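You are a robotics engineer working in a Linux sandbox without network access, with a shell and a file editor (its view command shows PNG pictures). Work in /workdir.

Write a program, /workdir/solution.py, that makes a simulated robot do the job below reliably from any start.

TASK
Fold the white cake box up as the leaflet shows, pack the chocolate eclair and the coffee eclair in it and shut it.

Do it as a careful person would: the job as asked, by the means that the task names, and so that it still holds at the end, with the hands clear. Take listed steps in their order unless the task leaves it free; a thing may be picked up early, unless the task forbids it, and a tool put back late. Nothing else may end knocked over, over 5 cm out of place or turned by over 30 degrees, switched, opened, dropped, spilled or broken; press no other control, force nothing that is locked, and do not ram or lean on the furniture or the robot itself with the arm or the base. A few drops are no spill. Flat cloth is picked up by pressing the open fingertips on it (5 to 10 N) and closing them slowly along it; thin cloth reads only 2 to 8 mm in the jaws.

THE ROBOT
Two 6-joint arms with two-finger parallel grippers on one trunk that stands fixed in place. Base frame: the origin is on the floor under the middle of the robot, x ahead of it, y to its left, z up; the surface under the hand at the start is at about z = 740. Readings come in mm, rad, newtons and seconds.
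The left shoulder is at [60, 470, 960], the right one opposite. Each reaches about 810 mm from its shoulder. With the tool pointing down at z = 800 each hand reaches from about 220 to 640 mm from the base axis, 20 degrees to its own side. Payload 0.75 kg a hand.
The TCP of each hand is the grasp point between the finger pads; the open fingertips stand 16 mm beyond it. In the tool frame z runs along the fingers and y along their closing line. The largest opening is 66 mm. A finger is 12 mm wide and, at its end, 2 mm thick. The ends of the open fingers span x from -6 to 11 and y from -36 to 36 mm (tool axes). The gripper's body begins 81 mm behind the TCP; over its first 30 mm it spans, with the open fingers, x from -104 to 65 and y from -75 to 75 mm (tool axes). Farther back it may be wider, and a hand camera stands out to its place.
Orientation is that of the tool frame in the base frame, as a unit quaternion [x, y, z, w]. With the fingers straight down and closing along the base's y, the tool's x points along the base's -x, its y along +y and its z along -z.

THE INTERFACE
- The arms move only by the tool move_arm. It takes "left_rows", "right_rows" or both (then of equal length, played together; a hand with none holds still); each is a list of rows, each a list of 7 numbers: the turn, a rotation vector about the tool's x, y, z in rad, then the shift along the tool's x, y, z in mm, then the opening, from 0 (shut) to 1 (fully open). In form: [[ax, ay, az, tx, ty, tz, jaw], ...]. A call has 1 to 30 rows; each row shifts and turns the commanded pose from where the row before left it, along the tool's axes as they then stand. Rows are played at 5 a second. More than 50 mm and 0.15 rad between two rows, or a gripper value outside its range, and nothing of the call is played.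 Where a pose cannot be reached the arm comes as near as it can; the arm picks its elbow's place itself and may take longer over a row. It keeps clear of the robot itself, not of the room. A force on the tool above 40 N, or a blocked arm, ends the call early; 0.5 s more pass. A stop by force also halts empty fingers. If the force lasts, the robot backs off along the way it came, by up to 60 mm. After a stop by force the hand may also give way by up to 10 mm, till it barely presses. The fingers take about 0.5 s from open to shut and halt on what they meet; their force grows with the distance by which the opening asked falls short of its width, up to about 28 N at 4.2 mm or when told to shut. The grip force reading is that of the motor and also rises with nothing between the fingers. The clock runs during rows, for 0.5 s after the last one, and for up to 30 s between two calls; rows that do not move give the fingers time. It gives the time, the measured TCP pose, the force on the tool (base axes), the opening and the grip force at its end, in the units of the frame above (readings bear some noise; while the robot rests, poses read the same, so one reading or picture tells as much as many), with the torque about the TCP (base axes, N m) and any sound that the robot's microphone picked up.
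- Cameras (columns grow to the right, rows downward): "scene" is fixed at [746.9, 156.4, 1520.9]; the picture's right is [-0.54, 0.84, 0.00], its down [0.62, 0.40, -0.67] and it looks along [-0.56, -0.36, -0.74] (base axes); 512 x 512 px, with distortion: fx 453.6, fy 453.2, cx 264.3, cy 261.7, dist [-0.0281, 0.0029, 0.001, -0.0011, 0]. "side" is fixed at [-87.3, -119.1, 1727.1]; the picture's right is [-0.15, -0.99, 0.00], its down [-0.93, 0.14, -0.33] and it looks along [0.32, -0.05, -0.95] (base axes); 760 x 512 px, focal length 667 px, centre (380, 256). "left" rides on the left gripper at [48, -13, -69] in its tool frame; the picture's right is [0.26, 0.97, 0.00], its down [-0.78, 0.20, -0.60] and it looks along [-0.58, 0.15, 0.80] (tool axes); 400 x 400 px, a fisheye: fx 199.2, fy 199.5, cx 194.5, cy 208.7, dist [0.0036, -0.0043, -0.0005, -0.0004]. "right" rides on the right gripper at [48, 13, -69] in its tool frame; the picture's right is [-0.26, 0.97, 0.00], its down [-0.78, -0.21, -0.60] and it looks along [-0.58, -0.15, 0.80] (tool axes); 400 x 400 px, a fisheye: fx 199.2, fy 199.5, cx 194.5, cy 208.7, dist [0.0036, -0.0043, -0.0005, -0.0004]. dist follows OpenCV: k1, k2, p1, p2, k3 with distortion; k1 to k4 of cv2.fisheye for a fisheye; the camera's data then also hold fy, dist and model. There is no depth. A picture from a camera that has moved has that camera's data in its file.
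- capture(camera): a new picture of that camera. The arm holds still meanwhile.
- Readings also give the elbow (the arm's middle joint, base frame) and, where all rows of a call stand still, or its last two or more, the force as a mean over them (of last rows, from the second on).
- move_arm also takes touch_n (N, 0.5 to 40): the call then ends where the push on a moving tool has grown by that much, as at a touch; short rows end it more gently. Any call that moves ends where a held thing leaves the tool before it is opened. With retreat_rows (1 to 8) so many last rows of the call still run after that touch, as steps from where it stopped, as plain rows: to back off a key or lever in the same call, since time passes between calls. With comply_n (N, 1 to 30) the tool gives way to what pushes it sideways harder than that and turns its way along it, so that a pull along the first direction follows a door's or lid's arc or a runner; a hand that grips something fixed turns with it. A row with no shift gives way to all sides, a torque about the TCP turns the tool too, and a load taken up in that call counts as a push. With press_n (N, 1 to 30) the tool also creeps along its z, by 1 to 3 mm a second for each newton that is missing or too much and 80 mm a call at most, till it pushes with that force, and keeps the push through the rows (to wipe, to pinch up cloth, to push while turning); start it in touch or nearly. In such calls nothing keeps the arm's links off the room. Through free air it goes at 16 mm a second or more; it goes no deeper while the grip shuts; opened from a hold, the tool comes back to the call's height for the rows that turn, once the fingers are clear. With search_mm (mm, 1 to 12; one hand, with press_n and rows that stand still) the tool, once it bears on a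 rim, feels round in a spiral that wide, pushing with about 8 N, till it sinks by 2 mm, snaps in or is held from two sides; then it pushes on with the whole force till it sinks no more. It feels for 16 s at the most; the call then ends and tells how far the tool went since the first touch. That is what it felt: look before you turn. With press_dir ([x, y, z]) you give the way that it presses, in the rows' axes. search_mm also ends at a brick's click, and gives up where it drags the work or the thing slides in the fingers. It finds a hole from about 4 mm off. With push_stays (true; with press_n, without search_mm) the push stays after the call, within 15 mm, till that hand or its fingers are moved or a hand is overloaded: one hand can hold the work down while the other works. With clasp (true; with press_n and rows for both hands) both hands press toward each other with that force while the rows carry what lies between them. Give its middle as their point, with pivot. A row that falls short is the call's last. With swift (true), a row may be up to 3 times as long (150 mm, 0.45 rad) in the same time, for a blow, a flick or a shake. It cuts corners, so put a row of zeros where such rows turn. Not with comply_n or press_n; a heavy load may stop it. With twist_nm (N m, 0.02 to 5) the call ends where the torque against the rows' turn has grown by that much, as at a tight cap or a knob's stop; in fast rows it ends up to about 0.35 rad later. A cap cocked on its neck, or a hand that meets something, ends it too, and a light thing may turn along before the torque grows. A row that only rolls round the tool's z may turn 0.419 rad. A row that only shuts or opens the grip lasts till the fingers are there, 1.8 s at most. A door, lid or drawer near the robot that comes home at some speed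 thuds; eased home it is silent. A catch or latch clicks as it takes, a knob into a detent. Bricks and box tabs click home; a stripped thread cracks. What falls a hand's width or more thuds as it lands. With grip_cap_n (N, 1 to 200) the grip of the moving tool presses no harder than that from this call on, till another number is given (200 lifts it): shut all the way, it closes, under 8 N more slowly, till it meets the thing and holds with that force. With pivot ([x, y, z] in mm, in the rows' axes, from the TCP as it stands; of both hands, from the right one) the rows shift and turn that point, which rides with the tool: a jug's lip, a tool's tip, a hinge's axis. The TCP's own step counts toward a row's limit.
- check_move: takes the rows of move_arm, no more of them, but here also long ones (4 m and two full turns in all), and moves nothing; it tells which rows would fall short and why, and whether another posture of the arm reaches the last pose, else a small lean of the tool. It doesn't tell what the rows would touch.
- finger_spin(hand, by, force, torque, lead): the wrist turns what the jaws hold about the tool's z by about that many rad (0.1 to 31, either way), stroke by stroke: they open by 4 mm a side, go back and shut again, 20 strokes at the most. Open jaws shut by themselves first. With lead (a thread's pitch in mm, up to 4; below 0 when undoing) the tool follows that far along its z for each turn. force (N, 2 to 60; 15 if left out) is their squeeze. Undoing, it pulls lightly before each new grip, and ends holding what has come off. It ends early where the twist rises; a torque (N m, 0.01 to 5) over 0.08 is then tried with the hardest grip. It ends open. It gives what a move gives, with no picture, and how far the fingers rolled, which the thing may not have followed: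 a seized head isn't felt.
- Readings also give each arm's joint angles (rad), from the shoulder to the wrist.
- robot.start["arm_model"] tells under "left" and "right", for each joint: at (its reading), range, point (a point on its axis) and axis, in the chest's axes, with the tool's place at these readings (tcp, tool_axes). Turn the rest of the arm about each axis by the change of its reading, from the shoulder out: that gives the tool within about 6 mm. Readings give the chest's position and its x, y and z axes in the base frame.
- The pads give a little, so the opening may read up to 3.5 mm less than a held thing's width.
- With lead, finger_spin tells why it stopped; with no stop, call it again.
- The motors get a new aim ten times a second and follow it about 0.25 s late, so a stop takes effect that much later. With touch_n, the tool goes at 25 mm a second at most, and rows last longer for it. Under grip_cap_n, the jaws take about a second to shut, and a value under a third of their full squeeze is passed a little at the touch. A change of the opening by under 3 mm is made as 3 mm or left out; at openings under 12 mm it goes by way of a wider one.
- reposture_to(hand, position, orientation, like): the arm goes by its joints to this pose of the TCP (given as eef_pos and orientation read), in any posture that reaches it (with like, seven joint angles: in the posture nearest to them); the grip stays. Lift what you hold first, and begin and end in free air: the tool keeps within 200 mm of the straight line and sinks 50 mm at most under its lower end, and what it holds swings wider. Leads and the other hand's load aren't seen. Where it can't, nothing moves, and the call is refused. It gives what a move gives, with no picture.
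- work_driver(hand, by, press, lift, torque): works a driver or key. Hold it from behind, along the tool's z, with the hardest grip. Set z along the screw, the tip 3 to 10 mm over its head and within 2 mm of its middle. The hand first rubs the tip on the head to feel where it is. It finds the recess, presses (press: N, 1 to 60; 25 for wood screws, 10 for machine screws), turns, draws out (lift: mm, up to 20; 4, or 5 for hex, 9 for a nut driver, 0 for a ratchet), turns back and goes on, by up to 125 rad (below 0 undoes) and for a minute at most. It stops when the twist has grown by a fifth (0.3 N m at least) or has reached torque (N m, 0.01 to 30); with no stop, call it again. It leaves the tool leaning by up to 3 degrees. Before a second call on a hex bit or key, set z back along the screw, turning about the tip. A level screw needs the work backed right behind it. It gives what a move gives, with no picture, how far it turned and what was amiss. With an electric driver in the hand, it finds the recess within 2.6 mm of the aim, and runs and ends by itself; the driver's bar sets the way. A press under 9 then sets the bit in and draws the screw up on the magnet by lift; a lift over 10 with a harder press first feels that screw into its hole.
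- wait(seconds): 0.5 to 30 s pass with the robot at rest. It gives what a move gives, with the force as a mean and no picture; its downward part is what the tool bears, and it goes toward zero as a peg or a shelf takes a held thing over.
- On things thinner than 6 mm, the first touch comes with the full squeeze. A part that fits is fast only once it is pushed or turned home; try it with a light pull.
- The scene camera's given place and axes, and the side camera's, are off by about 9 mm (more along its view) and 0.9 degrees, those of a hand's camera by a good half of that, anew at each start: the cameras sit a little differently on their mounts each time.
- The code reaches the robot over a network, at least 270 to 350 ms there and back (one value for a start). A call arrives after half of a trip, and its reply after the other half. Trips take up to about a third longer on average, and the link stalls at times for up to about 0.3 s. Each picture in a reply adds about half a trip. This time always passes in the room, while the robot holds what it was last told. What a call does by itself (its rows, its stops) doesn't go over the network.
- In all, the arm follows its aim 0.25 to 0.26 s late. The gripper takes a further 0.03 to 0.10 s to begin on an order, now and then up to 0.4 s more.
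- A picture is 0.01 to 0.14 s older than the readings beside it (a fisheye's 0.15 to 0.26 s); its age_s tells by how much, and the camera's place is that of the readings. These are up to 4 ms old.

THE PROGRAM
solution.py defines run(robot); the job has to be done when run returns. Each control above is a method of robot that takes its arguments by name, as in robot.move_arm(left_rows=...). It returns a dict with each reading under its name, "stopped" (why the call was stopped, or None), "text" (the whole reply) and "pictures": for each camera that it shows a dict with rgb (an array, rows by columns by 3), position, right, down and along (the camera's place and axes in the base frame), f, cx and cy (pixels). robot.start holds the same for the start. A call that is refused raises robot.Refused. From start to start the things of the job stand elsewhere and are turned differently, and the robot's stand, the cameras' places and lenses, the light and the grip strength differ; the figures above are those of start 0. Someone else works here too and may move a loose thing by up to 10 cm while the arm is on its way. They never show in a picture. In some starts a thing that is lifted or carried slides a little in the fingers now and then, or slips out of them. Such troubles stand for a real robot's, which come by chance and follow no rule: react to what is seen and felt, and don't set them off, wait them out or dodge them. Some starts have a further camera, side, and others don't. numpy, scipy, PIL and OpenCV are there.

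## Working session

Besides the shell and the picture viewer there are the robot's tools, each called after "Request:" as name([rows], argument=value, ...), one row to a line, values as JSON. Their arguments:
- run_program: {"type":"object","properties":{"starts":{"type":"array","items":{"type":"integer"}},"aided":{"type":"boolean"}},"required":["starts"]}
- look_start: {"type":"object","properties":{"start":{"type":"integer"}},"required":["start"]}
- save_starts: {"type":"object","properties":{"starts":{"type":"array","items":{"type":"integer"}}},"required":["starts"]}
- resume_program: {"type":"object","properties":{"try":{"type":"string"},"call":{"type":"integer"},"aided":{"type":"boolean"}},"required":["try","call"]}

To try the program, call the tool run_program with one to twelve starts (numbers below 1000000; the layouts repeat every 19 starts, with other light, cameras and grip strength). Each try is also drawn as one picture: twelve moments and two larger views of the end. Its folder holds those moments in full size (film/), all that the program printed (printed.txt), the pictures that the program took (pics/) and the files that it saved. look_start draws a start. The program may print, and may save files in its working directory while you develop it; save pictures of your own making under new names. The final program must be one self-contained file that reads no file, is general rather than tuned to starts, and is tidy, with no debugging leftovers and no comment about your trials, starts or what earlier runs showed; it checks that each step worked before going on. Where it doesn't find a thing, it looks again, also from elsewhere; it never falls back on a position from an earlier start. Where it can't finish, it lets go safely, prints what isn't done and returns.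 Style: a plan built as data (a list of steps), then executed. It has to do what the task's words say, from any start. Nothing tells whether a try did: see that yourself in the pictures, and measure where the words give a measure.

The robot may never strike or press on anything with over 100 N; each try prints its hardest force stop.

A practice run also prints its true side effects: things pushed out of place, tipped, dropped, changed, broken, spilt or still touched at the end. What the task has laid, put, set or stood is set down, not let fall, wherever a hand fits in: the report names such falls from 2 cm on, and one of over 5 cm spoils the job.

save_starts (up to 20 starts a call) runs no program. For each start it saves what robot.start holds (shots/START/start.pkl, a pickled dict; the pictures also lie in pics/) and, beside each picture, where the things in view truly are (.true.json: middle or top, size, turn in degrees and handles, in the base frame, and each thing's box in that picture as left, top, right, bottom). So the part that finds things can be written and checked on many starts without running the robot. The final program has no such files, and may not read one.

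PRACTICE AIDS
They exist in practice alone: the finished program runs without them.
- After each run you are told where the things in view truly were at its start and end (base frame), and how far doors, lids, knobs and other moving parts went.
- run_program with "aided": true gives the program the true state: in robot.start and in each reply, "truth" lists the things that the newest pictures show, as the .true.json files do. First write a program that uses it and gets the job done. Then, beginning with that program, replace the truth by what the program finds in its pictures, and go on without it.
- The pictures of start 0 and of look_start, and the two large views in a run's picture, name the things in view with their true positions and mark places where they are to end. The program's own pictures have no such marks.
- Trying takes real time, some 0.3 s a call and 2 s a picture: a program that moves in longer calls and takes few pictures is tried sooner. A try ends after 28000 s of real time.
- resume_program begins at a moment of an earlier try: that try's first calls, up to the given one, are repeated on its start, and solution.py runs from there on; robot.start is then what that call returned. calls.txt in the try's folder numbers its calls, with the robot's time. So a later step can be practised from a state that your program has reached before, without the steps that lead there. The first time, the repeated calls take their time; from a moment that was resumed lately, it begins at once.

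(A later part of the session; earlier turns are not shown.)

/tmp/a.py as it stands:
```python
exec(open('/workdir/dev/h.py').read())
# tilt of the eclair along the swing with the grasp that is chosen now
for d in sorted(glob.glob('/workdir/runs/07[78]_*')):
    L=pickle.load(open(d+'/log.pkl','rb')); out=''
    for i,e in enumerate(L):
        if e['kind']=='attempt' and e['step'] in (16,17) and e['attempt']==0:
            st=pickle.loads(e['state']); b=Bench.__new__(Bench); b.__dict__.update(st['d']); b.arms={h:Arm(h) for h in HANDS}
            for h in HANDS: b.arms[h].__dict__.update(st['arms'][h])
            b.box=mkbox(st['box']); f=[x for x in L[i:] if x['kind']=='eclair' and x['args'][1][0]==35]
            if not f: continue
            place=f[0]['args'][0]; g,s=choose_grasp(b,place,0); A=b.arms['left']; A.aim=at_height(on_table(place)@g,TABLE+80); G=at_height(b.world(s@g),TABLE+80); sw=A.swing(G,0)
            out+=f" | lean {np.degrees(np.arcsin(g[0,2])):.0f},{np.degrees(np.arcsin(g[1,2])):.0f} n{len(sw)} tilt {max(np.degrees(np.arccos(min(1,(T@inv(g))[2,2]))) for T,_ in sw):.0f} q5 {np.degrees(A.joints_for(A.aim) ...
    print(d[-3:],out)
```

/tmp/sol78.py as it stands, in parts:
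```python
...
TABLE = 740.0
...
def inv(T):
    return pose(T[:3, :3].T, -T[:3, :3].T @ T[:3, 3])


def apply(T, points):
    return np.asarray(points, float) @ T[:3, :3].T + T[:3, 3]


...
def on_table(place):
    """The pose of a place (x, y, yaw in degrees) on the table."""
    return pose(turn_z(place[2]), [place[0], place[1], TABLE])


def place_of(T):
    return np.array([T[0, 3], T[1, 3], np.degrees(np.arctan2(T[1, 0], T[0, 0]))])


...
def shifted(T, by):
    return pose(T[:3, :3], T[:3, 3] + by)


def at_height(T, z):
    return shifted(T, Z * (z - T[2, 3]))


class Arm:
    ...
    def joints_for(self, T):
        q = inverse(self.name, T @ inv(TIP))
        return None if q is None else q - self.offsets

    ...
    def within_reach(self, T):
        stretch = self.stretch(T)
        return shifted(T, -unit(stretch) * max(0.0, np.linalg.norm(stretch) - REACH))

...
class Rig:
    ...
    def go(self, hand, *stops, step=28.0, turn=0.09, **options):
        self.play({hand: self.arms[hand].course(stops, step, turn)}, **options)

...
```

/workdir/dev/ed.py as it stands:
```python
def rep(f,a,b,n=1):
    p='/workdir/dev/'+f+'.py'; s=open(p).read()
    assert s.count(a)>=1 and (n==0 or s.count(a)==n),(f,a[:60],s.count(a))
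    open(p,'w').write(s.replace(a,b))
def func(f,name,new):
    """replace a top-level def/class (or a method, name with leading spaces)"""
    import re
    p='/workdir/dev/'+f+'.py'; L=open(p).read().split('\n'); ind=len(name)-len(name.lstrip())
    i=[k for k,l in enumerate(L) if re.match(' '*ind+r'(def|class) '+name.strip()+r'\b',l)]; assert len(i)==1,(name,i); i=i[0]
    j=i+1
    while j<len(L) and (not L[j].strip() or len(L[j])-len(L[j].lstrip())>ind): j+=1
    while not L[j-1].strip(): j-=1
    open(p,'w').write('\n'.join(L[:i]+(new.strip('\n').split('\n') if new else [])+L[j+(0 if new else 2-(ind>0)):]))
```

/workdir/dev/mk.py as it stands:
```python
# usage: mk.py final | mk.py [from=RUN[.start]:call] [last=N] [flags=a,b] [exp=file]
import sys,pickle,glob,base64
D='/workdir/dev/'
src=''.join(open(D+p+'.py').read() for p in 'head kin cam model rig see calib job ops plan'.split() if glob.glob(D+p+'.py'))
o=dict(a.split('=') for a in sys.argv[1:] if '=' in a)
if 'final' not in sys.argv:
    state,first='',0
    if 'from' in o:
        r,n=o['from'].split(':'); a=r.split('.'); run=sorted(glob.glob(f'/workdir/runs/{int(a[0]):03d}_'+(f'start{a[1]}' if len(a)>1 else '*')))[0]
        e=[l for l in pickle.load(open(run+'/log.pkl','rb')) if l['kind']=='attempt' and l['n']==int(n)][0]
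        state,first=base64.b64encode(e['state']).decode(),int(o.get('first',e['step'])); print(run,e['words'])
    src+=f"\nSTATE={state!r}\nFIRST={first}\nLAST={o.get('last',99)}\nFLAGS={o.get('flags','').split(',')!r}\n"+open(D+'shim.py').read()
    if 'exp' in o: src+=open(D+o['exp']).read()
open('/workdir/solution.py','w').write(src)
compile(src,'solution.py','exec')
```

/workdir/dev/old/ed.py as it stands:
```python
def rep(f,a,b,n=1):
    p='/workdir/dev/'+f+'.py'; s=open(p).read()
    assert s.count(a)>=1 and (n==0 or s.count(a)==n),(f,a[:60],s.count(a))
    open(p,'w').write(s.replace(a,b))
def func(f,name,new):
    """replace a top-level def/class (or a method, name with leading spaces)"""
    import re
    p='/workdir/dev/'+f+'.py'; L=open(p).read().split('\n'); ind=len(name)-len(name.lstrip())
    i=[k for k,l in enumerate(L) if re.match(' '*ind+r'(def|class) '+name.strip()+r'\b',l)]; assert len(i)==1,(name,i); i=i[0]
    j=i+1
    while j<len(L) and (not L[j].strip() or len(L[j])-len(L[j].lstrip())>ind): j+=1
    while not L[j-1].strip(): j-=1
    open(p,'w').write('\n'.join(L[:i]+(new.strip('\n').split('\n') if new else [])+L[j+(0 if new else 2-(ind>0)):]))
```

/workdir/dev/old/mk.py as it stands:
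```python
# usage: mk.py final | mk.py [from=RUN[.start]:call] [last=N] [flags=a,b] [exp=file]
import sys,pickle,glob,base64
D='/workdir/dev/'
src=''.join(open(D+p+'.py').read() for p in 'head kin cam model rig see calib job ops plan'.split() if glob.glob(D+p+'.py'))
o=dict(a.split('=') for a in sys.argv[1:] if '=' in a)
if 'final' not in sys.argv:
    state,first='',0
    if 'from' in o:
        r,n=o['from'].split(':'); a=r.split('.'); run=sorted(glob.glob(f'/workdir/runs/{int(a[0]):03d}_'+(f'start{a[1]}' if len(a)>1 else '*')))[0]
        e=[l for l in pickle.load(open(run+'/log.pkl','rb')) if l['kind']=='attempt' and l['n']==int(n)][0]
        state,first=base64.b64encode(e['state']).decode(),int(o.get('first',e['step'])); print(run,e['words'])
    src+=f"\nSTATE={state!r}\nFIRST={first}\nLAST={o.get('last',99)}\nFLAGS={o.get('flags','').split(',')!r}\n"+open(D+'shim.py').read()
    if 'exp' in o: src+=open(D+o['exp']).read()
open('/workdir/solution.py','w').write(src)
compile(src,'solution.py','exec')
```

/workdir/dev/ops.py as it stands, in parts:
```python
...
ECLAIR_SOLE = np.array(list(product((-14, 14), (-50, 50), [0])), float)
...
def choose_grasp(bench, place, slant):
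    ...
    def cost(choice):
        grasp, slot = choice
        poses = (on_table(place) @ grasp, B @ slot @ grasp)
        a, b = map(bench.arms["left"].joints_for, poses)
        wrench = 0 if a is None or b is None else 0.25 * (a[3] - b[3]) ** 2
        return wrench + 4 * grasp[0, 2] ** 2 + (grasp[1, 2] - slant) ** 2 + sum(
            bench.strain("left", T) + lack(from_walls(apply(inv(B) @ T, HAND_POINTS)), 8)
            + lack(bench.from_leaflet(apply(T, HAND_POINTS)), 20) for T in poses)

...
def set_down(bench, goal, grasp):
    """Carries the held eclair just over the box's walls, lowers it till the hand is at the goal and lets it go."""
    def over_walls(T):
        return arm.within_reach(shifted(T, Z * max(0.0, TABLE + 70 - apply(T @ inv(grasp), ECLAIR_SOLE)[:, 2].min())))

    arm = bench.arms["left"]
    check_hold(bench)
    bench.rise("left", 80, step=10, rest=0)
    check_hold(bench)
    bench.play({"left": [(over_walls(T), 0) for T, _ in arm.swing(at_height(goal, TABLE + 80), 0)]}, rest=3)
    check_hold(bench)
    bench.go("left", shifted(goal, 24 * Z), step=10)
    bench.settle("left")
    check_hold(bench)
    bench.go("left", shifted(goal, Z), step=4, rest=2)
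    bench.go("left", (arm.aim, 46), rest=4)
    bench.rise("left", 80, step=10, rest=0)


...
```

```bash
cd /workdir/dev && cat > /tmp/e6.py <<'EOF'
exec(open('/workdir/dev/ed.py').read())
rep('ops','''        a, b = map(bench.arms["left"].joints_for, poses)
        wrench = 0 if a is None or b is None else 0.25 * (a[3] - b[3]) ** 2
        return wrench + 4''','''        a, b = map(bench.arms["left"].joints_for, poses)
        wrench = 0 if a is None or b is None else 0.04 * ((a - b) ** 2).sum()
        return wrench + 4''')
EOF
python /tmp/e6.py; cat > /tmp/b.py <<'EOF'
s=open('/tmp/a.py').read()
s=s.replace('''            out+=f" | lean''','''            lv=[A.within_reach(at_height(on_table(place_of(T@inv(g)))@g,TABLE+80)) for T,_ in sw]; q=[A.joints_for(T) for T in lv]; ok=[x for x in q if x is not None]
            out+=f" || none {len(q)-len(ok)} q5 {np.degrees(min(abs(x[4]) for x in ok)):.0f} jump {np.degrees(np.abs(np.diff(ok,axis=0)).max()):.0f} z {min(T[2,3] for T in lv)-TABLE:.0f}"
            out+=f" | lean''')
exec(s)
EOF
python /tmp/b.py | sed -E 's/ q5 [0-9]+ [0-9]+ st / st /g'
```

```text
120  || none 0 q5 63 jump 10 z 80 | lean -6,-18 n18 tilt 13 st 0.0 || none 0 q5 38 jump 9 z 80 | lean -12,18 n10 tilt 2 st 0.0
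121  || none 0 q5 44 jump 5 z 80 | lean -6,-18 n11 tilt 1 st 0.0 || none 0 q5 34 jump 8 z 80 | lean 6,-18 n9 tilt 0 st 0.0
122  || none 0 q5 50 jump 10 z 80 | lean -6,24 n20 tilt 17 st 0.0
123  || none 0 q5 29 jump 10 z 80 | lean -6,-18 n8 tilt 1 st 0.1 || none 0 q5 30 jump 8 z 80 | lean 6,-18 n10 tilt 1 st 0.1
124  || none 0 q5 31 jump 7 z 80 | lean 6,18 n11 tilt 1 st 0.1 || none 0 q5 34 jump 6 z 80 | lean -12,18 n12 tilt 1 st 0.0
125  || none 0 q5 44 jump 5 z 80 | lean -6,-18 n13 tilt 1 st 0.0 || none 0 q5 28 jump 7 z 80 | lean 6,-18 n11 tilt 0 st 0.0
126  || none 0 q5 36 jump 8 z 80 | lean -6,-18 n13 tilt 1 st 0.0 || none 0 q5 28 jump 7 z 80 | lean 6,-18 n14 tilt 2 st 0.0
127  || none 0 q5 41 jump 7 z 80 | lean -6,-18 n10 tilt 1 st 0.0 || none 0 q5 34 jump 7 z 80 | lean 6,-18 n10 tilt 1 st 0.0
128  || none 0 q5 65 jump 10 z 80 | lean -6,-18 n18 tilt 13 st 0.0 || none 0 q5 43 jump 8 z 80 | lean -12,18 n11 tilt 2 st 0.0
129  || none 0 q5 50 jump 7 z 80 | lean 6,24 n9 tilt 2 st 0.0 || none 0 q5 36 jump 10 z 80 | lean -6,18 n8 tilt 1 st 0.1
130  || none 0 q5 54 jump 5 z 80 | lean -6,-18 n13 tilt 1 st 0.0 || none 0 q5 47 jump 5 z 80 | lean 6,-18 n13 tilt 2 st 0.0
131  || none 0 q5 38 jump 7 z 80 | lean 0,24 n10 tilt 3 st 0.0 || none 0 q5 48 jump 11 z 80 | lean 6,-24 n18 tilt 17 st 0.0
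132  || none 0 q5 47 jump 6 z 80 | lean 6,18 n14 tilt 1 st 0.0 || none 0 q5 25 jump 8 z 80 | lean -6,18 n13 tilt 2 st 0.0
133  || none 0 q5 44 jump 10 z 80 | lean -12,24 n27 tilt 26 st 0.0 || none 0 q5 32 jump 9 z 80 | lean -6,-24 n8 tilt 2 st 0.0
134  || none 0 q5 28 jump 8 z 80 | lean -6,-18 n12 tilt 2 st 0.0 || none 0 q5 54 jump 10 z 80 | lean -6,18 n23 tilt 19 st 0.0
135  || none 0 q5 37 jump 6 z 80 | lean -6,-18 n11 tilt 2 st 0.0 || none 0 q5 40 jump 6 z 80 | lean 6,-18 n11 tilt 2 st 0.1
136  || none 0 q5 35 jump 7 z 80 | lean -6,-18 n9 tilt 1 st 0.0 || none 0 q5 31 jump 6 z 80 | lean 6,-18 n10 tilt 0 st 0.0
137  || none 0 q5 55 jump 5 z 80 | lean 6,-18 n9 tilt 1 st 0.0 || none 0 q5 62 jump 5 z 80 | lean -6,-18 n9 tilt 1 st 0.0
138  || none 0 q5 37 jump 5 z 80 | lean -6,-24 n10 tilt 0 st 0.0 || none 0 q5 37 jump 9 z 80 | lean 6,-24 n6 tilt 1 st 0.2
139  || none 0 q5 62 jump 9 z 80 | lean -6,-18 n19 tilt 12 st 0.0 || none 0 q5 32 jump 7 z 80 | lean -12,18 n13 tilt 2 st 0.0
140  || none 0 q5 44 jump 5 z 80 | lean -6,-18 n11 tilt 1 st 0.0 || none 0 q5 34 jump 8 z 80 | lean 6,-18 n9 tilt 0 st 0.1
141  || none 0 q5 65 jump 9 z 80 | lean 6,18 n19 tilt 12 st 0.1 || none 0 q5 48 jump 11 z 80 | lean -6,24 n19 tilt 18 st 0.0
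142  || none 0 q5 60 jump 9 z 80 | lean 6,18 n21 tilt 14 st 0.0 || none 0 q5 45 jump 11 z 80 | lean -6,24 n21 tilt 21 st 0.0
143  || none 0 q5 31 jump 7 z 80 | lean 6,18 n11 tilt 1 st 0.0 || none 0 q5 34 jump 6 z 80 | lean -12,18 n12 tilt 1 st 0.0
```

```bash
cd /workdir/dev && cat > /tmp/e7.py <<'EOF'
exec(open('/workdir/dev/ed.py').read())
rep('ops','''    """Carries the held eclair just over the box's walls, lowers it till the hand is at the goal and lets it go."""
    def over_walls(T):
        return arm.within_reach(shifted(T, Z * max(0.0, TABLE + 70 - apply(T @ inv(grasp), ECLAIR_SOLE)[:, 2].min())))
''','''    """Carries the held eclair level over the box's walls, lowers it till the hand is at the goal and lets it go."""
    def level(T):
        return arm.within_reach(at_height(on_table(place_of(T @ inv(grasp))) @ grasp, TABLE + 80))
''')
rep('ops','''[(over_walls(T), 0)''','''[(level(T), 0)''')
EOF
python /tmp/e7.py; python mk.py flags=halfside
```

```text
(no output)
```

Request:
run_program(starts=[144,145,146,147,148,149,150,151,152,153,154,155], aided=true)

```text
start 144: the program ran to its end; ended at 2192 s after 1017 calls; force stops 2, the hardest at 47 N; side effects: none; picture: runs/079_start144/film.png
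truly, at the start (base frame, mm): white cake box middle [358.0, -158.0, 741.0], turned 164.0 degrees; chocolate eclair middle [452.0, 274.0, 756.0], turned -147.0 degrees; white cake box inside top [357.0, -160.0, 743.0], turned 164.0 degrees; coffee eclair middle [389.0, 233.0, 756.0], turned -147.0 degrees; white cake box left side middle [460.0, -188.0, 741.0], turned to -0.0 degrees (shut 90.0, open 0.0); white cake box back wall middle [327.0, -265.0, 741.0], turned to -0.0 degrees (shut 90.0, open 0.0); white cake box front wall middle [389.0, -51.0, 741.0], turned to -0.0 degrees (shut 90.0, open 0.0); white cake box left back ear middle [429.0, -294.0, 741.0], turned to 0.0 degrees (shut 90.0, open 0.0); white cake box right side middle [256.0, -129.0, 741.0], turned to 0.0 degrees (shut 90.0, open 0.0); white cake box left front ear middle [491.0, -80.0, 741.0], turned to -0.0 degrees (shut 90.0, open 0.0); white cake box wall top middle [396.0, -25.0, 741.0], turned to -0.0 degrees (shut 90.0, open 0.0); white cake box right back ear middle [225.0, -236.0, 741.0], turned to 0.0 degrees (shut 90.0, open 0.0); white cake box inner wall middle [404.0, 2.0, 741.0], turned to 0.0 degrees (shut 90.0, open 0.0); white cake box right front ear middle [287.0, -21.0, 741.0], turned to -0.0 degrees (shut 90.0, open 0.0); white cake box lid middle [298.0, -367.0, 741.0], turned to -0.0 degrees (shut 90.0, open 0.0); white cake box left lid wing middle [389.0, -397.0, 741.0], turned to 0.0 degrees (shut 90.0, open 0.0)
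truly, at the end (base frame, mm): white cake box inside top [341.0, -94.0, 743.0], turned -173.0 degrees; small baking tray middle [420.0, 253.0, 745.0], turned -147.0 degrees; white cake box back wall middle [352.0, -179.0, 766.0], turned to 88.3 degrees (shut 90.0, open 0.0); white cake box lid middle [342.0, -99.0, 788.0], turned to 93.7 degrees (shut 90.0, open 0.0); white cake box right lid wing middle [267.0, -106.0, 769.0], turned to 97.0 degrees (shut 90.0, open 0.0); white cake box right side middle [260.0, -103.0, 766.0], turned to 89.5 degrees (shut 90.0, open 0.0)
truly, parts that move: white cake box left side turns from 90 (shut) to 0 (open) degrees: -0 at the start, -0 to 144.2 on the way, 89.5 at the end; white cake box back wall turns from 90 (shut) to 0 (open) degrees: -0 at the start, -0.2 to 90.7 on the way, 88.3 at the end; white cake box front wall turns from 90 (shut) to 0 (open) degrees: -0 at the start, -0.7 to 93.3 on the way, 89.4 at the end; white cake box left back ear turns from 90 (shut) to 0 (open) degrees: 0 at the start, -18.2 to 158.8 on the way, 90.7 at the end; white cake box right side turns from 90 (shut) to 0 (open) degrees: 0 at the start, 0 to 134.5 on the way, 89.5 at the end; white cake box left front ear turns from 90 (shut) to 0 (open) degrees: -0 at the start, -17.9 to 139 on the way, 89.6 at the end; white cake box wall top turns from 90 (shut) to 0 (open) degrees: -0 at the start, -0.1 to 85.1 on the way, 83.6 at the end; white cake box right back ear turns from 90 (shut) to 0 (open) degrees: 0 at the start, -0.6 to 157.3 on the way, 90.7 at the end
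The box is folded, packed and shut.

start 145: the program ran to its end; ended at 2317 s after 1024 calls; force stops 0; side effects: none; picture: runs/079_start145/film.png
truly, at the start (base frame, mm): white cake box middle [284.0, -47.0, 741.0], turned -173.0 degrees; chocolate eclair middle [365.0, 324.0, 756.0], turned -164.0 degrees; white cake box inside top [284.0, -49.0, 743.0], turned -173.0 degrees; coffee eclair middle [292.0, 302.0, 756.0], turned -164.0 degrees; white cake box left side middle [389.0, -35.0, 741.0], turned to -0.0 degrees (shut 90.0, open 0.0); white cake box left front ear middle [376.0, 77.0, 741.0], turned to -0.0 degrees (shut 90.0, open 0.0); white cake box front wall middle [271.0, 63.0, 741.0], turned to -0.0 degrees (shut 90.0, open 0.0); white cake box left back ear middle [402.0, -145.0, 741.0], turned to 0.0 degrees (shut 90.0, open 0.0); white cake box back wall middle [297.0, -158.0, 741.0], turned to -0.0 degrees (shut 90.0, open 0.0); cake box leaflet middle [578.0, -92.0, 873.0], turned -85.0 degrees; white cake box wall top middle [267.0, 91.0, 741.0], turned to -0.0 degrees (shut 90.0, open 0.0); white cake box inner wall middle [264.0, 118.0, 741.0], turned to 0.0 degrees (shut 90.0, open 0.0); white cake box right side middle [178.0, -60.0, 741.0], turned to -0.0 degrees (shut 90.0, open 0.0); white cake box right front ear middle [165.0, 52.0, 741.0], turned to -0.0 degrees (shut 90.0, open 0.0); white cake box right back ear middle [191.0, -169.0, 741.0], turned to 0.0 degrees (shut 90.0, open 0.0); small baking tray middle [328.0, 313.0, 745.0], turned -164.0 degrees
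truly, at the end (base frame, mm): white cake box middle [343.0, -98.0, 741.0], turned -170.0 degrees; chocolate eclair middle [314.0, -110.0, 755.0], turned -171.0 degrees; white cake box inside top [343.0, -99.0, 743.0], turned -170.0 degrees; coffee eclair middle [373.0, -99.0, 755.0], turned 11.0 degrees; small baking tray middle [328.0, 313.0, 745.0], turned -164.0 degrees; white cake box right back ear middle [304.0, -189.0, 766.0], turned to 89.5 degrees (shut 90.0, open 0.0); white cake box back wall middle [358.0, -184.0, 766.0], turned to 88.1 degrees (shut 90.0, open 0.0); white cake box left back ear middle [411.0, -170.0, 766.0], turned to 89.7 degrees (shut 90.0, open 0.0); white cake box right lid wing middle [270.0, -115.0, 769.0], turned to 96.6 degrees (shut 90.0, open 0.0); white cake box lid middle [344.0, -104.0, 788.0], turned to 93.5 degrees (shut 90.0, open 0.0); white cake box right side middle [262.0, -112.0, 766.0], turned to 89.5 degrees (shut 90.0, open 0.0)
truly, parts that move: white cake box left side turns from 90 (shut) to 0 (open) degrees: -0 at the start, -0 to 140.6 on the way, 89.5 at the end; white cake box left front ear turns from 90 (shut) to 0 (open) degrees: -0 at the start, -12.7 to 135.6 on the way, 89.6 at the end; white cake box front wall turns from 90 (shut) to 0 (open) degrees: -0 at the start, -0.3 to 91 on the way, 89.4 at the end; white cake box left back ear turns from 90 (shut) to 0 (open) degrees: 0 at the start, -12.6 to 157.8 on the way, 89.7 at the end; white cake box back wall turns from 90 (shut) to 0 (open) degrees: -0 at the start, -1 to 90.7 on the way, 88.1 at the end; white cake box wall top turns from 90 (shut) to 0 (open) degrees: -0 at the start, -0 to 90.6 on the way, 87.8 at the end; white cake box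 inner wall turns from 90 (shut) to 0 (open) degrees: 0 at the start, -1.4 to 121.7 on the way, 91.4 at the end; white cake box right side turns from 90 (shut) to 0 (open) degrees: -0 at the start, -0 to 145 on the way, 89.5 at the end
The box is folded, packed and shut.

start 146: the program ran to its end; ended at 2265 s after 1031 calls; force stops 1, the hardest at 40 N; side effects: none; picture: runs/079_start146/film.png
truly, at the start (base frame, mm): white cake box middle [326.0, -93.0, 741.0], turned 166.0 degrees; chocolate eclair middle [421.0, 221.0, 756.0], turned -158.0 degrees; white cake box inside top [326.0, -95.0, 743.0], turned 166.0 degrees; coffee eclair middle [351.0, 193.0, 756.0], turned -158.0 degrees; small baking tray middle [386.0, 207.0, 745.0], turned -158.0 degrees; white cake box right side middle [223.0, -67.0, 741.0], turned to 0.0 degrees (shut 90.0, open 0.0); white cake box inner wall middle [367.0, 69.0, 741.0], turned to 0.0 degrees (shut 90.0, open 0.0); white cake box front wall middle [353.0, 15.0, 741.0], turned to -0.0 degrees (shut 90.0, open 0.0); white cake box back wall middle [299.0, -201.0, 741.0], turned to -0.0 degrees (shut 90.0, open 0.0); white cake box right front ear middle [251.0, 42.0, 741.0], turned to -0.0 degrees (shut 90.0, open 0.0); white cake box right back ear middle [197.0, -175.0, 741.0], turned to 0.0 degrees (shut 90.0, open 0.0); white cake box wall top middle [360.0, 42.0, 741.0], turned to -0.0 degrees (shut 90.0, open 0.0); white cake box left side middle [429.0, -119.0, 741.0], turned to 0.0 degrees (shut 90.0, open 0.0); white cake box left front ear middle [456.0, -10.0, 741.0], turned to -0.0 degrees (shut 90.0, open 0.0); white cake box left back ear middle [402.0, -226.0, 741.0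], turned to 0.0 degrees (shut 90.0, open 0.0); white cake box lid middle [274.0, -304.0, 741.0], turned to 0.0 degrees (shut 90.0, open 0.0)
truly, at the end (base frame, mm): white cake box inside top [346.0, -86.0, 743.0], turned -169.0 degrees; small baking tray middle [389.0, 207.0, 745.0], turned -158.0 degrees; white cake box back wall middle [362.0, -171.0, 766.0], turned to 88.2 degrees (shut 90.0, open 0.0); white cake box right lid wing middle [273.0, -103.0, 769.0], turned to 98.4 degrees (shut 90.0, open 0.0); white cake box right side middle [265.0, -100.0, 766.0], turned to 89.5 degrees (shut 90.0, open 0.0); white cake box lid middle [347.0, -91.0, 788.0], turned to 93.7 degrees (shut 90.0, open 0.0)
truly, parts that move: white cake box right side turns from 90 (shut) to 0 (open) degrees: 0 at the start, 0 to 143.2 on the way, 89.5 at the end; white cake box inner wall turns from 90 (shut) to 0 (open) degrees: 0 at the start, -1.1 to 119.9 on the way, 93.5 at the end; white cake box front wall turns from 90 (shut) to 0 (open) degrees: -0 at the start, -0.6 to 92.1 on the way, 89.4 at the end; white cake box back wall turns from 90 (shut) to 0 (open) degrees: -0 at the start, -1.2 to 90.6 on the way, 88.2 at the end; white cake box right front ear turns from 90 (shut) to 0 (open) degrees: -0 at the start, -14.7 to 126 on the way, 89.6 at the end; white cake box right back ear turns from 90 (shut) to 0 (open) degrees: 0 at the start, -14.9 to 156 on the way, 90 at the end; white cake box wall top turns from 90 (shut) to 0 (open) degrees: -0 at the start, -0.1 to 87.9 on the way, 85.7 at the end; white cake box left side turns from 90 (shut) to 0 (open) degrees: 0 at the start, 0 to 136.3 on the way, 89.5 at the end
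The box is folded, packed and shut.

start 147: the program ran to its end; ended at 2165 s after 957 calls; force stops 2, the hardest at 40 N; side effects: none; picture: runs/079_start147/film.png
truly, at the start (base frame, mm): white cake box middle [400.0, -194.0, 741.0], turned 175.0 degrees; chocolate eclair middle [348.0, 199.0, 756.0], turned 77.0 degrees; white cake box inside top [400.0, -195.0, 743.0], turned 175.0 degrees; coffee eclair middle [365.0, 273.0, 756.0], turned 77.0 degrees; small baking tray middle [356.0, 236.0, 745.0], turned 77.0 degrees; white cake box right side middle [295.0, -185.0, 741.0], turned to 0.0 degrees (shut 90.0, open 0.0); white cake box front wall middle [409.0, -83.0, 741.0], turned to -0.0 degrees (shut 90.0, open 0.0); white cake box back wall middle [391.0, -305.0, 741.0], turned to -0.0 degrees (shut 90.0, open 0.0); white cake box left side middle [506.0, -202.0, 741.0], turned to 0.0 degrees (shut 90.0, open 0.0); white cake box wall top middle [412.0, -55.0, 741.0], turned to -0.0 degrees (shut 90.0, open 0.0); white cake box right front ear middle [304.0, -73.0, 741.0], turned to -0.0 degrees (shut 90.0, open 0.0); white cake box right back ear middle [286.0, -295.0, 741.0], turned to 0.0 degrees (shut 90.0, open 0.0); white cake box inner wall middle [414.0, -28.0, 741.0], turned to 0.0 degrees (shut 90.0, open 0.0); white cake box left front ear middle [515.0, -90.0, 741.0], turned to -0.0 degrees (shut 90.0, open 0.0); cake box leaflet middle [646.0, -208.0, 873.0], turned -92.0 degrees; white cake box left back ear middle [497.0, -313.0, 741.0], turned to 0.0 degrees (shut 90.0, open 0.0)
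truly, at the end (base frame, mm): white cake box middle [344.0, -88.0, 741.0], turned -169.0 degrees; chocolate eclair middle [373.0, -89.0, 755.0], turned 12.0 degrees; white cake box inside top [344.0, -89.0, 743.0], turned -169.0 degrees; coffee eclair middle [315.0, -101.0, 755.0], turned 11.0 degrees; small baking tray middle [356.0, 236.0, 745.0], turned 77.0 degrees; white cake box right back ear middle [306.0, -179.0, 766.0], turned to 90.5 degrees (shut 90.0, open 0.0); white cake box back wall middle [360.0, -173.0, 766.0], turned to 88.2 degrees (shut 90.0, open 0.0); white cake box left back ear middle [412.0, -159.0, 766.0], turned to 90.7 degrees (shut 90.0, open 0.0); white cake box right lid wing middle [271.0, -105.0, 769.0], turned to 97.4 degrees (shut 90.0, open 0.0); white cake box lid middle [345.0, -94.0, 788.0], turned to 93.4 degrees (shut 90.0, open 0.0); white cake box right side middle [263.0, -103.0, 766.0], turned to 89.5 degrees (shut 90.0, open 0.0)
truly, parts that move: white cake box right side turns from 90 (shut) to 0 (open) degrees: 0 at the start, 0 to 143.7 on the way, 89.5 at the end; white cake box front wall turns from 90 (shut) to 0 (open) degrees: -0 at the start, -1 to 91.2 on the way, 89.5 at the end; white cake box back wall turns from 90 (shut) to 0 (open) degrees: -0 at the start, -0.4 to 90.7 on the way, 88.2 at the end; white cake box left side turns from 90 (shut) to 0 (open) degrees: 0 at the start, 0 to 143 on the way, 89.5 at the end; white cake box wall top turns from 90 (shut) to 0 (open) degrees: -0 at the start, -0.1 to 85.4 on the way, 83 at the end; white cake box right front ear turns from 90 (shut) to 0 (open) degrees: -0 at the start, -21.2 to 132.5 on the way, 89.6 at the end; white cake box right back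 ear turns from 90 (shut) to 0 (open) degrees: 0 at the start, -21.2 to 156.3 on the way, 90.5 at the end; white cake box inner wall turns from 90 (shut) to 0 (open) degrees: 0 at the start, -0.2 to 121.5 on the way, 96.1 at the end
pack the first eclair: the eclair is no longer where it was seen
The box is folded, packed and shut.

start 148: the program ran to its end; ended at 2262 s after 1049 calls; force stops 2, the hardest at 40 N; side effects: none; picture: runs/079_start148/film.png
truly, at the start (base frame, mm): white cake box middle [467.0, -165.0, 741.0], turned 172.0 degrees; chocolate eclair middle [382.0, 147.0, 756.0], turned 2.0 degrees; white cake box inside top [467.0, -167.0, 743.0], turned 172.0 degrees; coffee eclair middle [458.0, 149.0, 756.0], turned 2.0 degrees; white cake box right side middle [362.0, -150.0, 741.0], turned to 0.0 degrees (shut 90.0, open 0.0); white cake box right back ear middle [347.0, -260.0, 741.0], turned to 0.0 degrees (shut 90.0, open 0.0); white cake box right front ear middle [378.0, -39.0, 741.0], turned to -0.0 degrees (shut 90.0, open 0.0); white cake box back wall middle [451.0, -275.0, 741.0], turned to -0.0 degrees (shut 90.0, open 0.0); white cake box front wall middle [483.0, -55.0, 741.0], turned to -0.0 degrees (shut 90.0, open 0.0); white cake box wall top middle [487.0, -27.0, 741.0], turned to -0.0 degrees (shut 90.0, open 0.0); small baking tray middle [420.0, 148.0, 745.0], turned 2.0 degrees; white cake box inner wall middle [491.0, 0.0, 741.0], turned to 0.0 degrees (shut 90.0, open 0.0); white cake box right lid wing middle [341.0, -370.0, 741.0], turned to 0.0 degrees (shut 90.0, open 0.0); white cake box left side middle [572.0, -180.0, 741.0], turned to 0.0 degrees (shut 90.0, open 0.0);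 white cake box lid middle [437.0, -380.0, 741.0], turned to 0.0 degrees (shut 90.0, open 0.0); white cake box left back ear middle [556.0, -290.0, 741.0], turned to 0.0 degrees (shut 90.0, open 0.0)
truly, at the end (base frame, mm): white cake box middle [333.0, -105.0, 741.0], turned -167.0 degrees; white cake box inside top [334.0, -106.0, 743.0], turned -167.0 degrees; white cake box back wall middle [352.0, -190.0, 766.0], turned to 88.0 degrees (shut 90.0, open 0.0); white cake box right lid wing middle [261.0, -125.0, 769.0], turned to 97.0 degrees (shut 90.0, open 0.0); white cake box lid middle [335.0, -111.0, 788.0], turned to 93.7 degrees (shut 90.0, open 0.0); white cake box right side middle [254.0, -123.0, 766.0], turned to 89.5 degrees (shut 90.0, open 0.0); small baking tray middle [420.0, 148.0, 745.0], turned 2.0 degrees
truly, parts that move: white cake box right side turns from 90 (shut) to 0 (open) degrees: 0 at the start, 0 to 147.6 on the way, 89.5 at the end; white cake box right back ear turns from 90 (shut) to 0 (open) degrees: 0 at the start, -27.5 to 154.9 on the way, 90.8 at the end; white cake box right front ear turns from 90 (shut) to 0 (open) degrees: -0 at the start, -27.1 to 133.9 on the way, 89.6 at the end; white cake box back wall turns from 90 (shut) to 0 (open) degrees: -0 at the start, -0.6 to 90.7 on the way, 88 at the end; white cake box front wall turns from 90 (shut) to 0 (open) degrees: -0 at the start, -0.2 to 92.8 on the way, 89.5 at the end; white cake box wall top turns from 90 (shut) to 0 (open) degrees: -0 at the start, -0.1 to 85.9 on the way, 83.1 at the end; white cake box inner wall turns from 90 (shut) to 0 (open) degrees: 0 at the start, -0.2 to 125.1 on the way, 96 at the end; white cake box right lid wing turns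 from 90 (shut) to 0 (open) degrees: 0 at the start, 0 to 162.9 on the way, 97 at the end
The box is folded, packed and shut.

start 149: the program ran to its end; ended at 2245 s after 1008 calls; force stops 2, the hardest at 44 N; side effects: none; picture: runs/079_start149/film.png
truly, at the start (base frame, mm): white cake box middle [436.0, -211.0, 741.0], turned -176.0 degrees; chocolate eclair middle [534.0, 268.0, 756.0], turned -172.0 degrees; white cake box inside top [436.0, -213.0, 743.0], turned -176.0 degrees; coffee eclair middle [459.0, 257.0, 756.0], turned -172.0 degrees; white cake box right side middle [330.0, -218.0, 741.0], turned to 0.0 degrees (shut 90.0, open 0.0); white cake box right front ear middle [323.0, -105.0, 741.0], turned to -0.0 degrees (shut 90.0, open 0.0); white cake box right back ear middle [337.0, -328.0, 741.0], turned to 0.0 degrees (shut 90.0, open 0.0); white cake box front wall middle [429.0, -100.0, 741.0], turned to -0.0 degrees (shut 90.0, open 0.0); white cake box back wall middle [443.0, -322.0, 741.0], turned to -0.0 degrees (shut 90.0, open 0.0); white cake box wall top middle [427.0, -72.0, 741.0], turned to -0.0 degrees (shut 90.0, open 0.0); white cake box inner wall middle [425.0, -45.0, 741.0], turned to 0.0 degrees (shut 90.0, open 0.0); white cake box left side middle [542.0, -204.0, 741.0], turned to 0.0 degrees (shut 90.0, open 0.0); small baking tray middle [496.0, 262.0, 745.0], turned -172.0 degrees; white cake box left front ear middle [535.0, -92.0, 741.0], turned to -0.0 degrees (shut 90.0, open 0.0); white cake box left back ear middle [548.0, -315.0, 741.0], turned to 0.0 degrees (shut 90.0, open 0.0); white cake box right lid wing middle [354.0, -437.0, 741.0], turned to 0.0 degrees (shut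 90.0, open 0.0)
truly, at the end (base frame, mm): white cake box inside top [344.0, -95.0, 743.0], turned -170.0 degrees; white cake box back wall middle [359.0, -179.0, 766.0], turned to 88.2 degrees (shut 90.0, open 0.0); small baking tray middle [501.0, 262.0, 745.0], turned -172.0 degrees; white cake box right lid wing middle [270.0, -110.0, 769.0], turned to 95.2 degrees (shut 90.0, open 0.0); white cake box lid middle [345.0, -100.0, 788.0], turned to 93.5 degrees (shut 90.0, open 0.0); white cake box right side middle [263.0, -108.0, 766.0], turned to 89.5 degrees (shut 90.0, open 0.0)
truly, parts that move: white cake box right side turns from 90 (shut) to 0 (open) degrees: 0 at the start, 0 to 136.9 on the way, 89.5 at the end; white cake box right front ear turns from 90 (shut) to 0 (open) degrees: -0 at the start, -4.8 to 133.5 on the way, 89.6 at the end; white cake box right back ear turns from 90 (shut) to 0 (open) degrees: 0 at the start, -4.8 to 156.1 on the way, 90.6 at the end; white cake box front wall turns from 90 (shut) to 0 (open) degrees: -0 at the start, -0.8 to 93.3 on the way, 89.5 at the end; white cake box back wall turns from 90 (shut) to 0 (open) degrees: -0 at the start, -0.5 to 90.6 on the way, 88.2 at the end; white cake box wall top turns from 90 (shut) to 0 (open) degrees: -0 at the start, -0.1 to 85 on the way, 82.7 at the end; white cake box inner wall turns from 90 (shut) to 0 (open) degrees: 0 at the start, -0.2 to 122.6 on the way, 96.4 at the end; white cake box left side turns from 90 (shut) to 0 (open) degrees: 0 at the start, 0 to 135.6 on the way, 89.5 at the end
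The box is folded, packed and shut.

start 150: the program ran to its end; ended at 2116 s after 940 calls; force stops 3, the hardest at 40 N; side effects: none; picture: runs/079_start150/film.png
truly, at the start (base frame, mm): white cake box middle [385.0, -240.0, 741.0], turned 167.0 degrees; chocolate eclair middle [431.0, 89.0, 756.0], turned 75.0 degrees; white cake box inside top [385.0, -242.0, 743.0], turned 167.0 degrees; coffee eclair middle [450.0, 163.0, 756.0], turned 75.0 degrees; small baking tray middle [440.0, 126.0, 745.0], turned 75.0 degrees; white cake box inner wall middle [424.0, -78.0, 741.0], turned to 0.0 degrees (shut 90.0, open 0.0); white cake box right side middle [282.0, -216.0, 741.0], turned to 0.0 degrees (shut 90.0, open 0.0); white cake box right front ear middle [308.0, -106.0, 741.0], turned to -0.0 degrees (shut 90.0, open 0.0); white cake box back wall middle [360.0, -348.0, 741.0], turned to -0.0 degrees (shut 90.0, open 0.0); white cake box wall top middle [418.0, -105.0, 741.0], turned to -0.0 degrees (shut 90.0, open 0.0); white cake box right back ear middle [257.0, -323.0, 741.0], turned to 0.0 degrees (shut 90.0, open 0.0); white cake box front wall middle [411.0, -132.0, 741.0], turned to -0.0 degrees (shut 90.0, open 0.0); white cake box left side middle [489.0, -265.0, 741.0], turned to 0.0 degrees (shut 90.0, open 0.0); white cake box left back ear middle [463.0, -373.0, 741.0], turned to 0.0 degrees (shut 90.0, open 0.0); white cake box left front ear middle [515.0, -155.0, 741.0], turned to -0.0 degrees (shut 90.0, open 0.0); white cake box lid middle [335.0, -452.0, 741.0], turned to 0.0 degrees (shut 90.0, open 0.0)
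truly, at the end (base frame, mm): white cake box middle [338.0, -93.0, 741.0], turned -169.0 degrees; chocolate eclair middle [370.0, -93.0, 755.0], turned 13.0 degrees; white cake box inside top [339.0, -95.0, 743.0], turned -169.0 degrees; coffee eclair middle [311.0, -109.0, 755.0], turned 11.0 degrees; white cake box right back ear middle [302.0, -185.0, 766.0], turned to 90.9 degrees (shut 90.0, open 0.0); white cake box back wall middle [356.0, -179.0, 766.0], turned to 88.5 degrees (shut 90.0, open 0.0); white cake box left back ear middle [408.0, -163.0, 766.0], turned to 90.9 degrees (shut 90.0, open 0.0); white cake box right lid wing middle [266.0, -111.0, 769.0], turned to 97.6 degrees (shut 90.0, open 0.0); white cake box lid middle [340.0, -99.0, 788.0], turned to 93.6 degrees (shut 90.0, open 0.0); white cake box right side middle [258.0, -109.0, 766.0], turned to 89.5 degrees (shut 90.0, open 0.0); cake box leaflet middle [650.0, -300.0, 873.0], turned -92.0 degrees
truly, parts that move: white cake box inner wall turns from 90 (shut) to 0 (open) degrees: 0 at the start, -0.2 to 124.4 on the way, 96 at the end; white cake box right side turns from 90 (shut) to 0 (open) degrees: 0 at the start, 0 to 140.8 on the way, 89.5 at the end; white cake box right front ear turns from 90 (shut) to 0 (open) degrees: -0 at the start, -13 to 132.8 on the way, 89.6 at the end; white cake box back wall turns from 90 (shut) to 0 (open) degrees: -0 at the start, -0.3 to 90.7 on the way, 88.5 at the end; white cake box wall top turns from 90 (shut) to 0 (open) degrees: -0 at the start, -0 to 85.8 on the way, 83.1 at the end; white cake box right back ear turns from 90 (shut) to 0 (open) degrees: 0 at the start, -13 to 156.4 on the way, 90.9 at the end; white cake box front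 wall turns from 90 (shut) to 0 (open) degrees: -0 at the start, -0.5 to 91.2 on the way, 89.5 at the end; white cake box left side turns from 90 (shut) to 0 (open) degrees: 0 at the start, 0 to 134.8 on the way, 89.5 at the end
pack the first eclair: the eclair is no longer where it was seen
The box is folded, packed and shut.

start 151: the program ran to its end; ended at 2549 s after 1171 calls; force stops 1, the hardest at 44 N; side effects: none; picture: runs/079_start151/film.png
truly, at the start (base frame, mm): white cake box middle [349.0, -184.0, 741.0], turned -170.0 degrees; chocolate eclair middle [315.0, 304.0, 756.0], turned 7.0 degrees; white cake box inside top [349.0, -185.0, 743.0], turned -170.0 degrees; coffee eclair middle [390.0, 313.0, 756.0], turned 7.0 degrees; small baking tray middle [353.0, 309.0, 745.0], turned 7.0 degrees; white cake box front wall middle [330.0, -74.0, 741.0], turned to -0.0 degrees (shut 90.0, open 0.0); white cake box wall top middle [325.0, -47.0, 741.0], turned to -0.0 degrees (shut 90.0, open 0.0); white cake box inner wall middle [320.0, -20.0, 741.0], turned to 0.0 degrees (shut 90.0, open 0.0); white cake box left front ear middle [434.0, -54.0, 741.0], turned to -0.0 degrees (shut 90.0, open 0.0); white cake box right front ear middle [225.0, -91.0, 741.0], turned to -0.0 degrees (shut 90.0, open 0.0); white cake box left side middle [454.0, -165.0, 741.0], turned to 0.0 degrees (shut 90.0, open 0.0); white cake box right side middle [245.0, -202.0, 741.0], turned to 0.0 degrees (shut 90.0, open 0.0); cake box leaflet middle [632.0, -148.0, 873.0], turned -96.0 degrees; white cake box back wall middle [369.0, -293.0, 741.0], turned to -0.0 degrees (shut 90.0, open 0.0); white cake box left back ear middle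 [473.0, -274.0, 741.0], turned to 0.0 degrees (shut 90.0, open 0.0); white cake box right back ear middle [264.0, -311.0, 741.0], turned to 0.0 degrees (shut 90.0, open 0.0)
truly, at the end (base frame, mm): white cake box inside top [342.0, -93.0, 743.0], turned -174.0 degrees; small baking tray middle [353.0, 309.0, 745.0], turned 7.0 degrees; white cake box back wall middle [351.0, -178.0, 766.0], turned to 88.2 degrees (shut 90.0, open 0.0); white cake box lid middle [343.0, -98.0, 787.0], turned to 94.1 degrees (shut 90.0, open 0.0); white cake box right lid wing middle [268.0, -104.0, 768.0], turned to 97.2 degrees (shut 90.0, open 0.0); white cake box right side middle [261.0, -100.0, 766.0], turned to 89.6 degrees (shut 90.0, open 0.0)
truly, parts that move: white cake box front wall turns from 90 (shut) to 0 (open) degrees: -0 at the start, -0.3 to 91.9 on the way, 89.4 at the end; white cake box wall top turns from 90 (shut) to 0 (open) degrees: -0 at the start, -0.1 to 90.7 on the way, 89.4 at the end; white cake box inner wall turns from 90 (shut) to 0 (open) degrees: 0 at the start, -1.2 to 110.4 on the way, 89.7 at the end; white cake box left front ear turns from 90 (shut) to 0 (open) degrees: -0 at the start, -11.8 to 134.8 on the way, 89.6 at the end; white cake box right front ear turns from 90 (shut) to 0 (open) degrees: -0 at the start, -0 to 132.2 on the way, 89.6 at the end; white cake box left side turns from 90 (shut) to 0 (open) degrees: 0 at the start, 0 to 141.8 on the way, 89.6 at the end; white cake box right side turns from 90 (shut) to 0 (open) degrees: 0 at the start, 0 to 129 on the way, 89.6 at the end; white cake box back wall turns from 90 (shut) to 0 (open) degrees: -0 at the start, -0.8 to 90.7 on the way, 88.2 at the end
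pack the first eclair: the jaws hold no eclair
The box is folded, packed and shut.

start 152: the program ran to its end; ended at 2548 s after 1175 calls; force stops 6, the hardest at 40 N; side effects: none; picture: runs/079_start152/film.png
truly, at the start (base frame, mm): white cake box middle [302.0, -276.0, 741.0], turned -177.0 degrees; chocolate eclair middle [295.0, 131.0, 756.0], turned -162.0 degrees; white cake box inside top [302.0, -277.0, 743.0], turned -177.0 degrees; coffee eclair middle [222.0, 108.0, 756.0], turned -162.0 degrees; small baking tray middle [258.0, 120.0, 745.0], turned -162.0 degrees; white cake box left side middle [408.0, -270.0, 741.0], turned to 0.0 degrees (shut 90.0, open 0.0); cake box leaflet middle [586.0, -262.0, 873.0], turned -87.0 degrees; white cake box inner wall middle [293.0, -109.0, 741.0], turned to 0.0 degrees (shut 90.0, open 0.0); white cake box left back ear middle [414.0, -380.0, 741.0], turned to 0.0 degrees (shut 90.0, open 0.0); white cake box left front ear middle [402.0, -157.0, 741.0], turned to -0.0 degrees (shut 90.0, open 0.0); white cake box back wall middle [308.0, -387.0, 741.0], turned to -0.0 degrees (shut 90.0, open 0.0); white cake box front wall middle [296.0, -164.0, 741.0], turned to -0.0 degrees (shut 90.0, open 0.0); white cake box wall top middle [294.0, -137.0, 741.0], turned to -0.0 degrees (shut 90.0, open 0.0); white cake box right side middle [196.0, -281.0, 741.0], turned to 0.0 degrees (shut 90.0, open 0.0); white cake box right back ear middle [202.0, -392.0, 741.0], turned to 0.0 degrees (shut 90.0, open 0.0); white cake box right front ear middle [190.0, -169.0, 741.0], turned to -0.0 degrees (shut 90.0, open 0.0)
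truly, at the end (base frame, mm): white cake box inside top [338.0, -106.0, 743.0], turned -168.0 degrees; white cake box back wall middle [355.0, -190.0, 766.0], turned to 88.3 degrees (shut 90.0, open 0.0); cake box leaflet middle [605.0, -260.0, 873.0], turned -88.0 degrees; white cake box right lid wing middle [265.0, -124.0, 768.0], turned to 97.1 degrees (shut 90.0, open 0.0); white cake box lid middle [339.0, -111.0, 787.0], turned to 94.0 degrees (shut 90.0, open 0.0); white cake box right side middle [257.0, -121.0, 766.0], turned to 89.6 degrees (shut 90.0, open 0.0); small baking tray middle [257.0, 119.0, 745.0], turned -162.0 degrees
truly, parts that move: white cake box left side turns from 90 (shut) to 0 (open) degrees: 0 at the start, 0 to 140 on the way, 89.6 at the end; white cake box inner wall turns from 90 (shut) to 0 (open) degrees: 0 at the start, -1.5 to 120.4 on the way, 94.5 at the end; white cake box left back ear turns from 90 (shut) to 0 (open) degrees: 0 at the start, -8.2 to 156.9 on the way, 90.4 at the end; white cake box left front ear turns from 90 (shut) to 0 (open) degrees: -0 at the start, -7.9 to 133.1 on the way, 89.6 at the end; white cake box back wall turns from 90 (shut) to 0 (open) degrees: -0 at the start, -0.4 to 90.7 on the way, 88.3 at the end; white cake box front wall turns from 90 (shut) to 0 (open) degrees: -0 at the start, -0.3 to 91.2 on the way, 89.4 at the end; white cake box wall top turns from 90 (shut) to 0 (open) degrees: -0 at the start, -0 to 86.8 on the way, 84.6 at the end; white cake box right side turns from 90 (shut) to 0 (open) degrees: 0 at the start, 0 to 144.8 on the way, 89.6 at the end
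stand the far side wall up: stopped in row 6 (right hand): the force on the tool passed its limit at 40 N (the readings are from after the stop); the commanded pose is now the measured one
pack the first eclair: the jaws hold no eclair
The box is folded, packed and shut.

start 153: the program ran to its end; ended at 2239 s after 970 calls; force stops 0; side effects: none; picture: runs/079_start153/film.png
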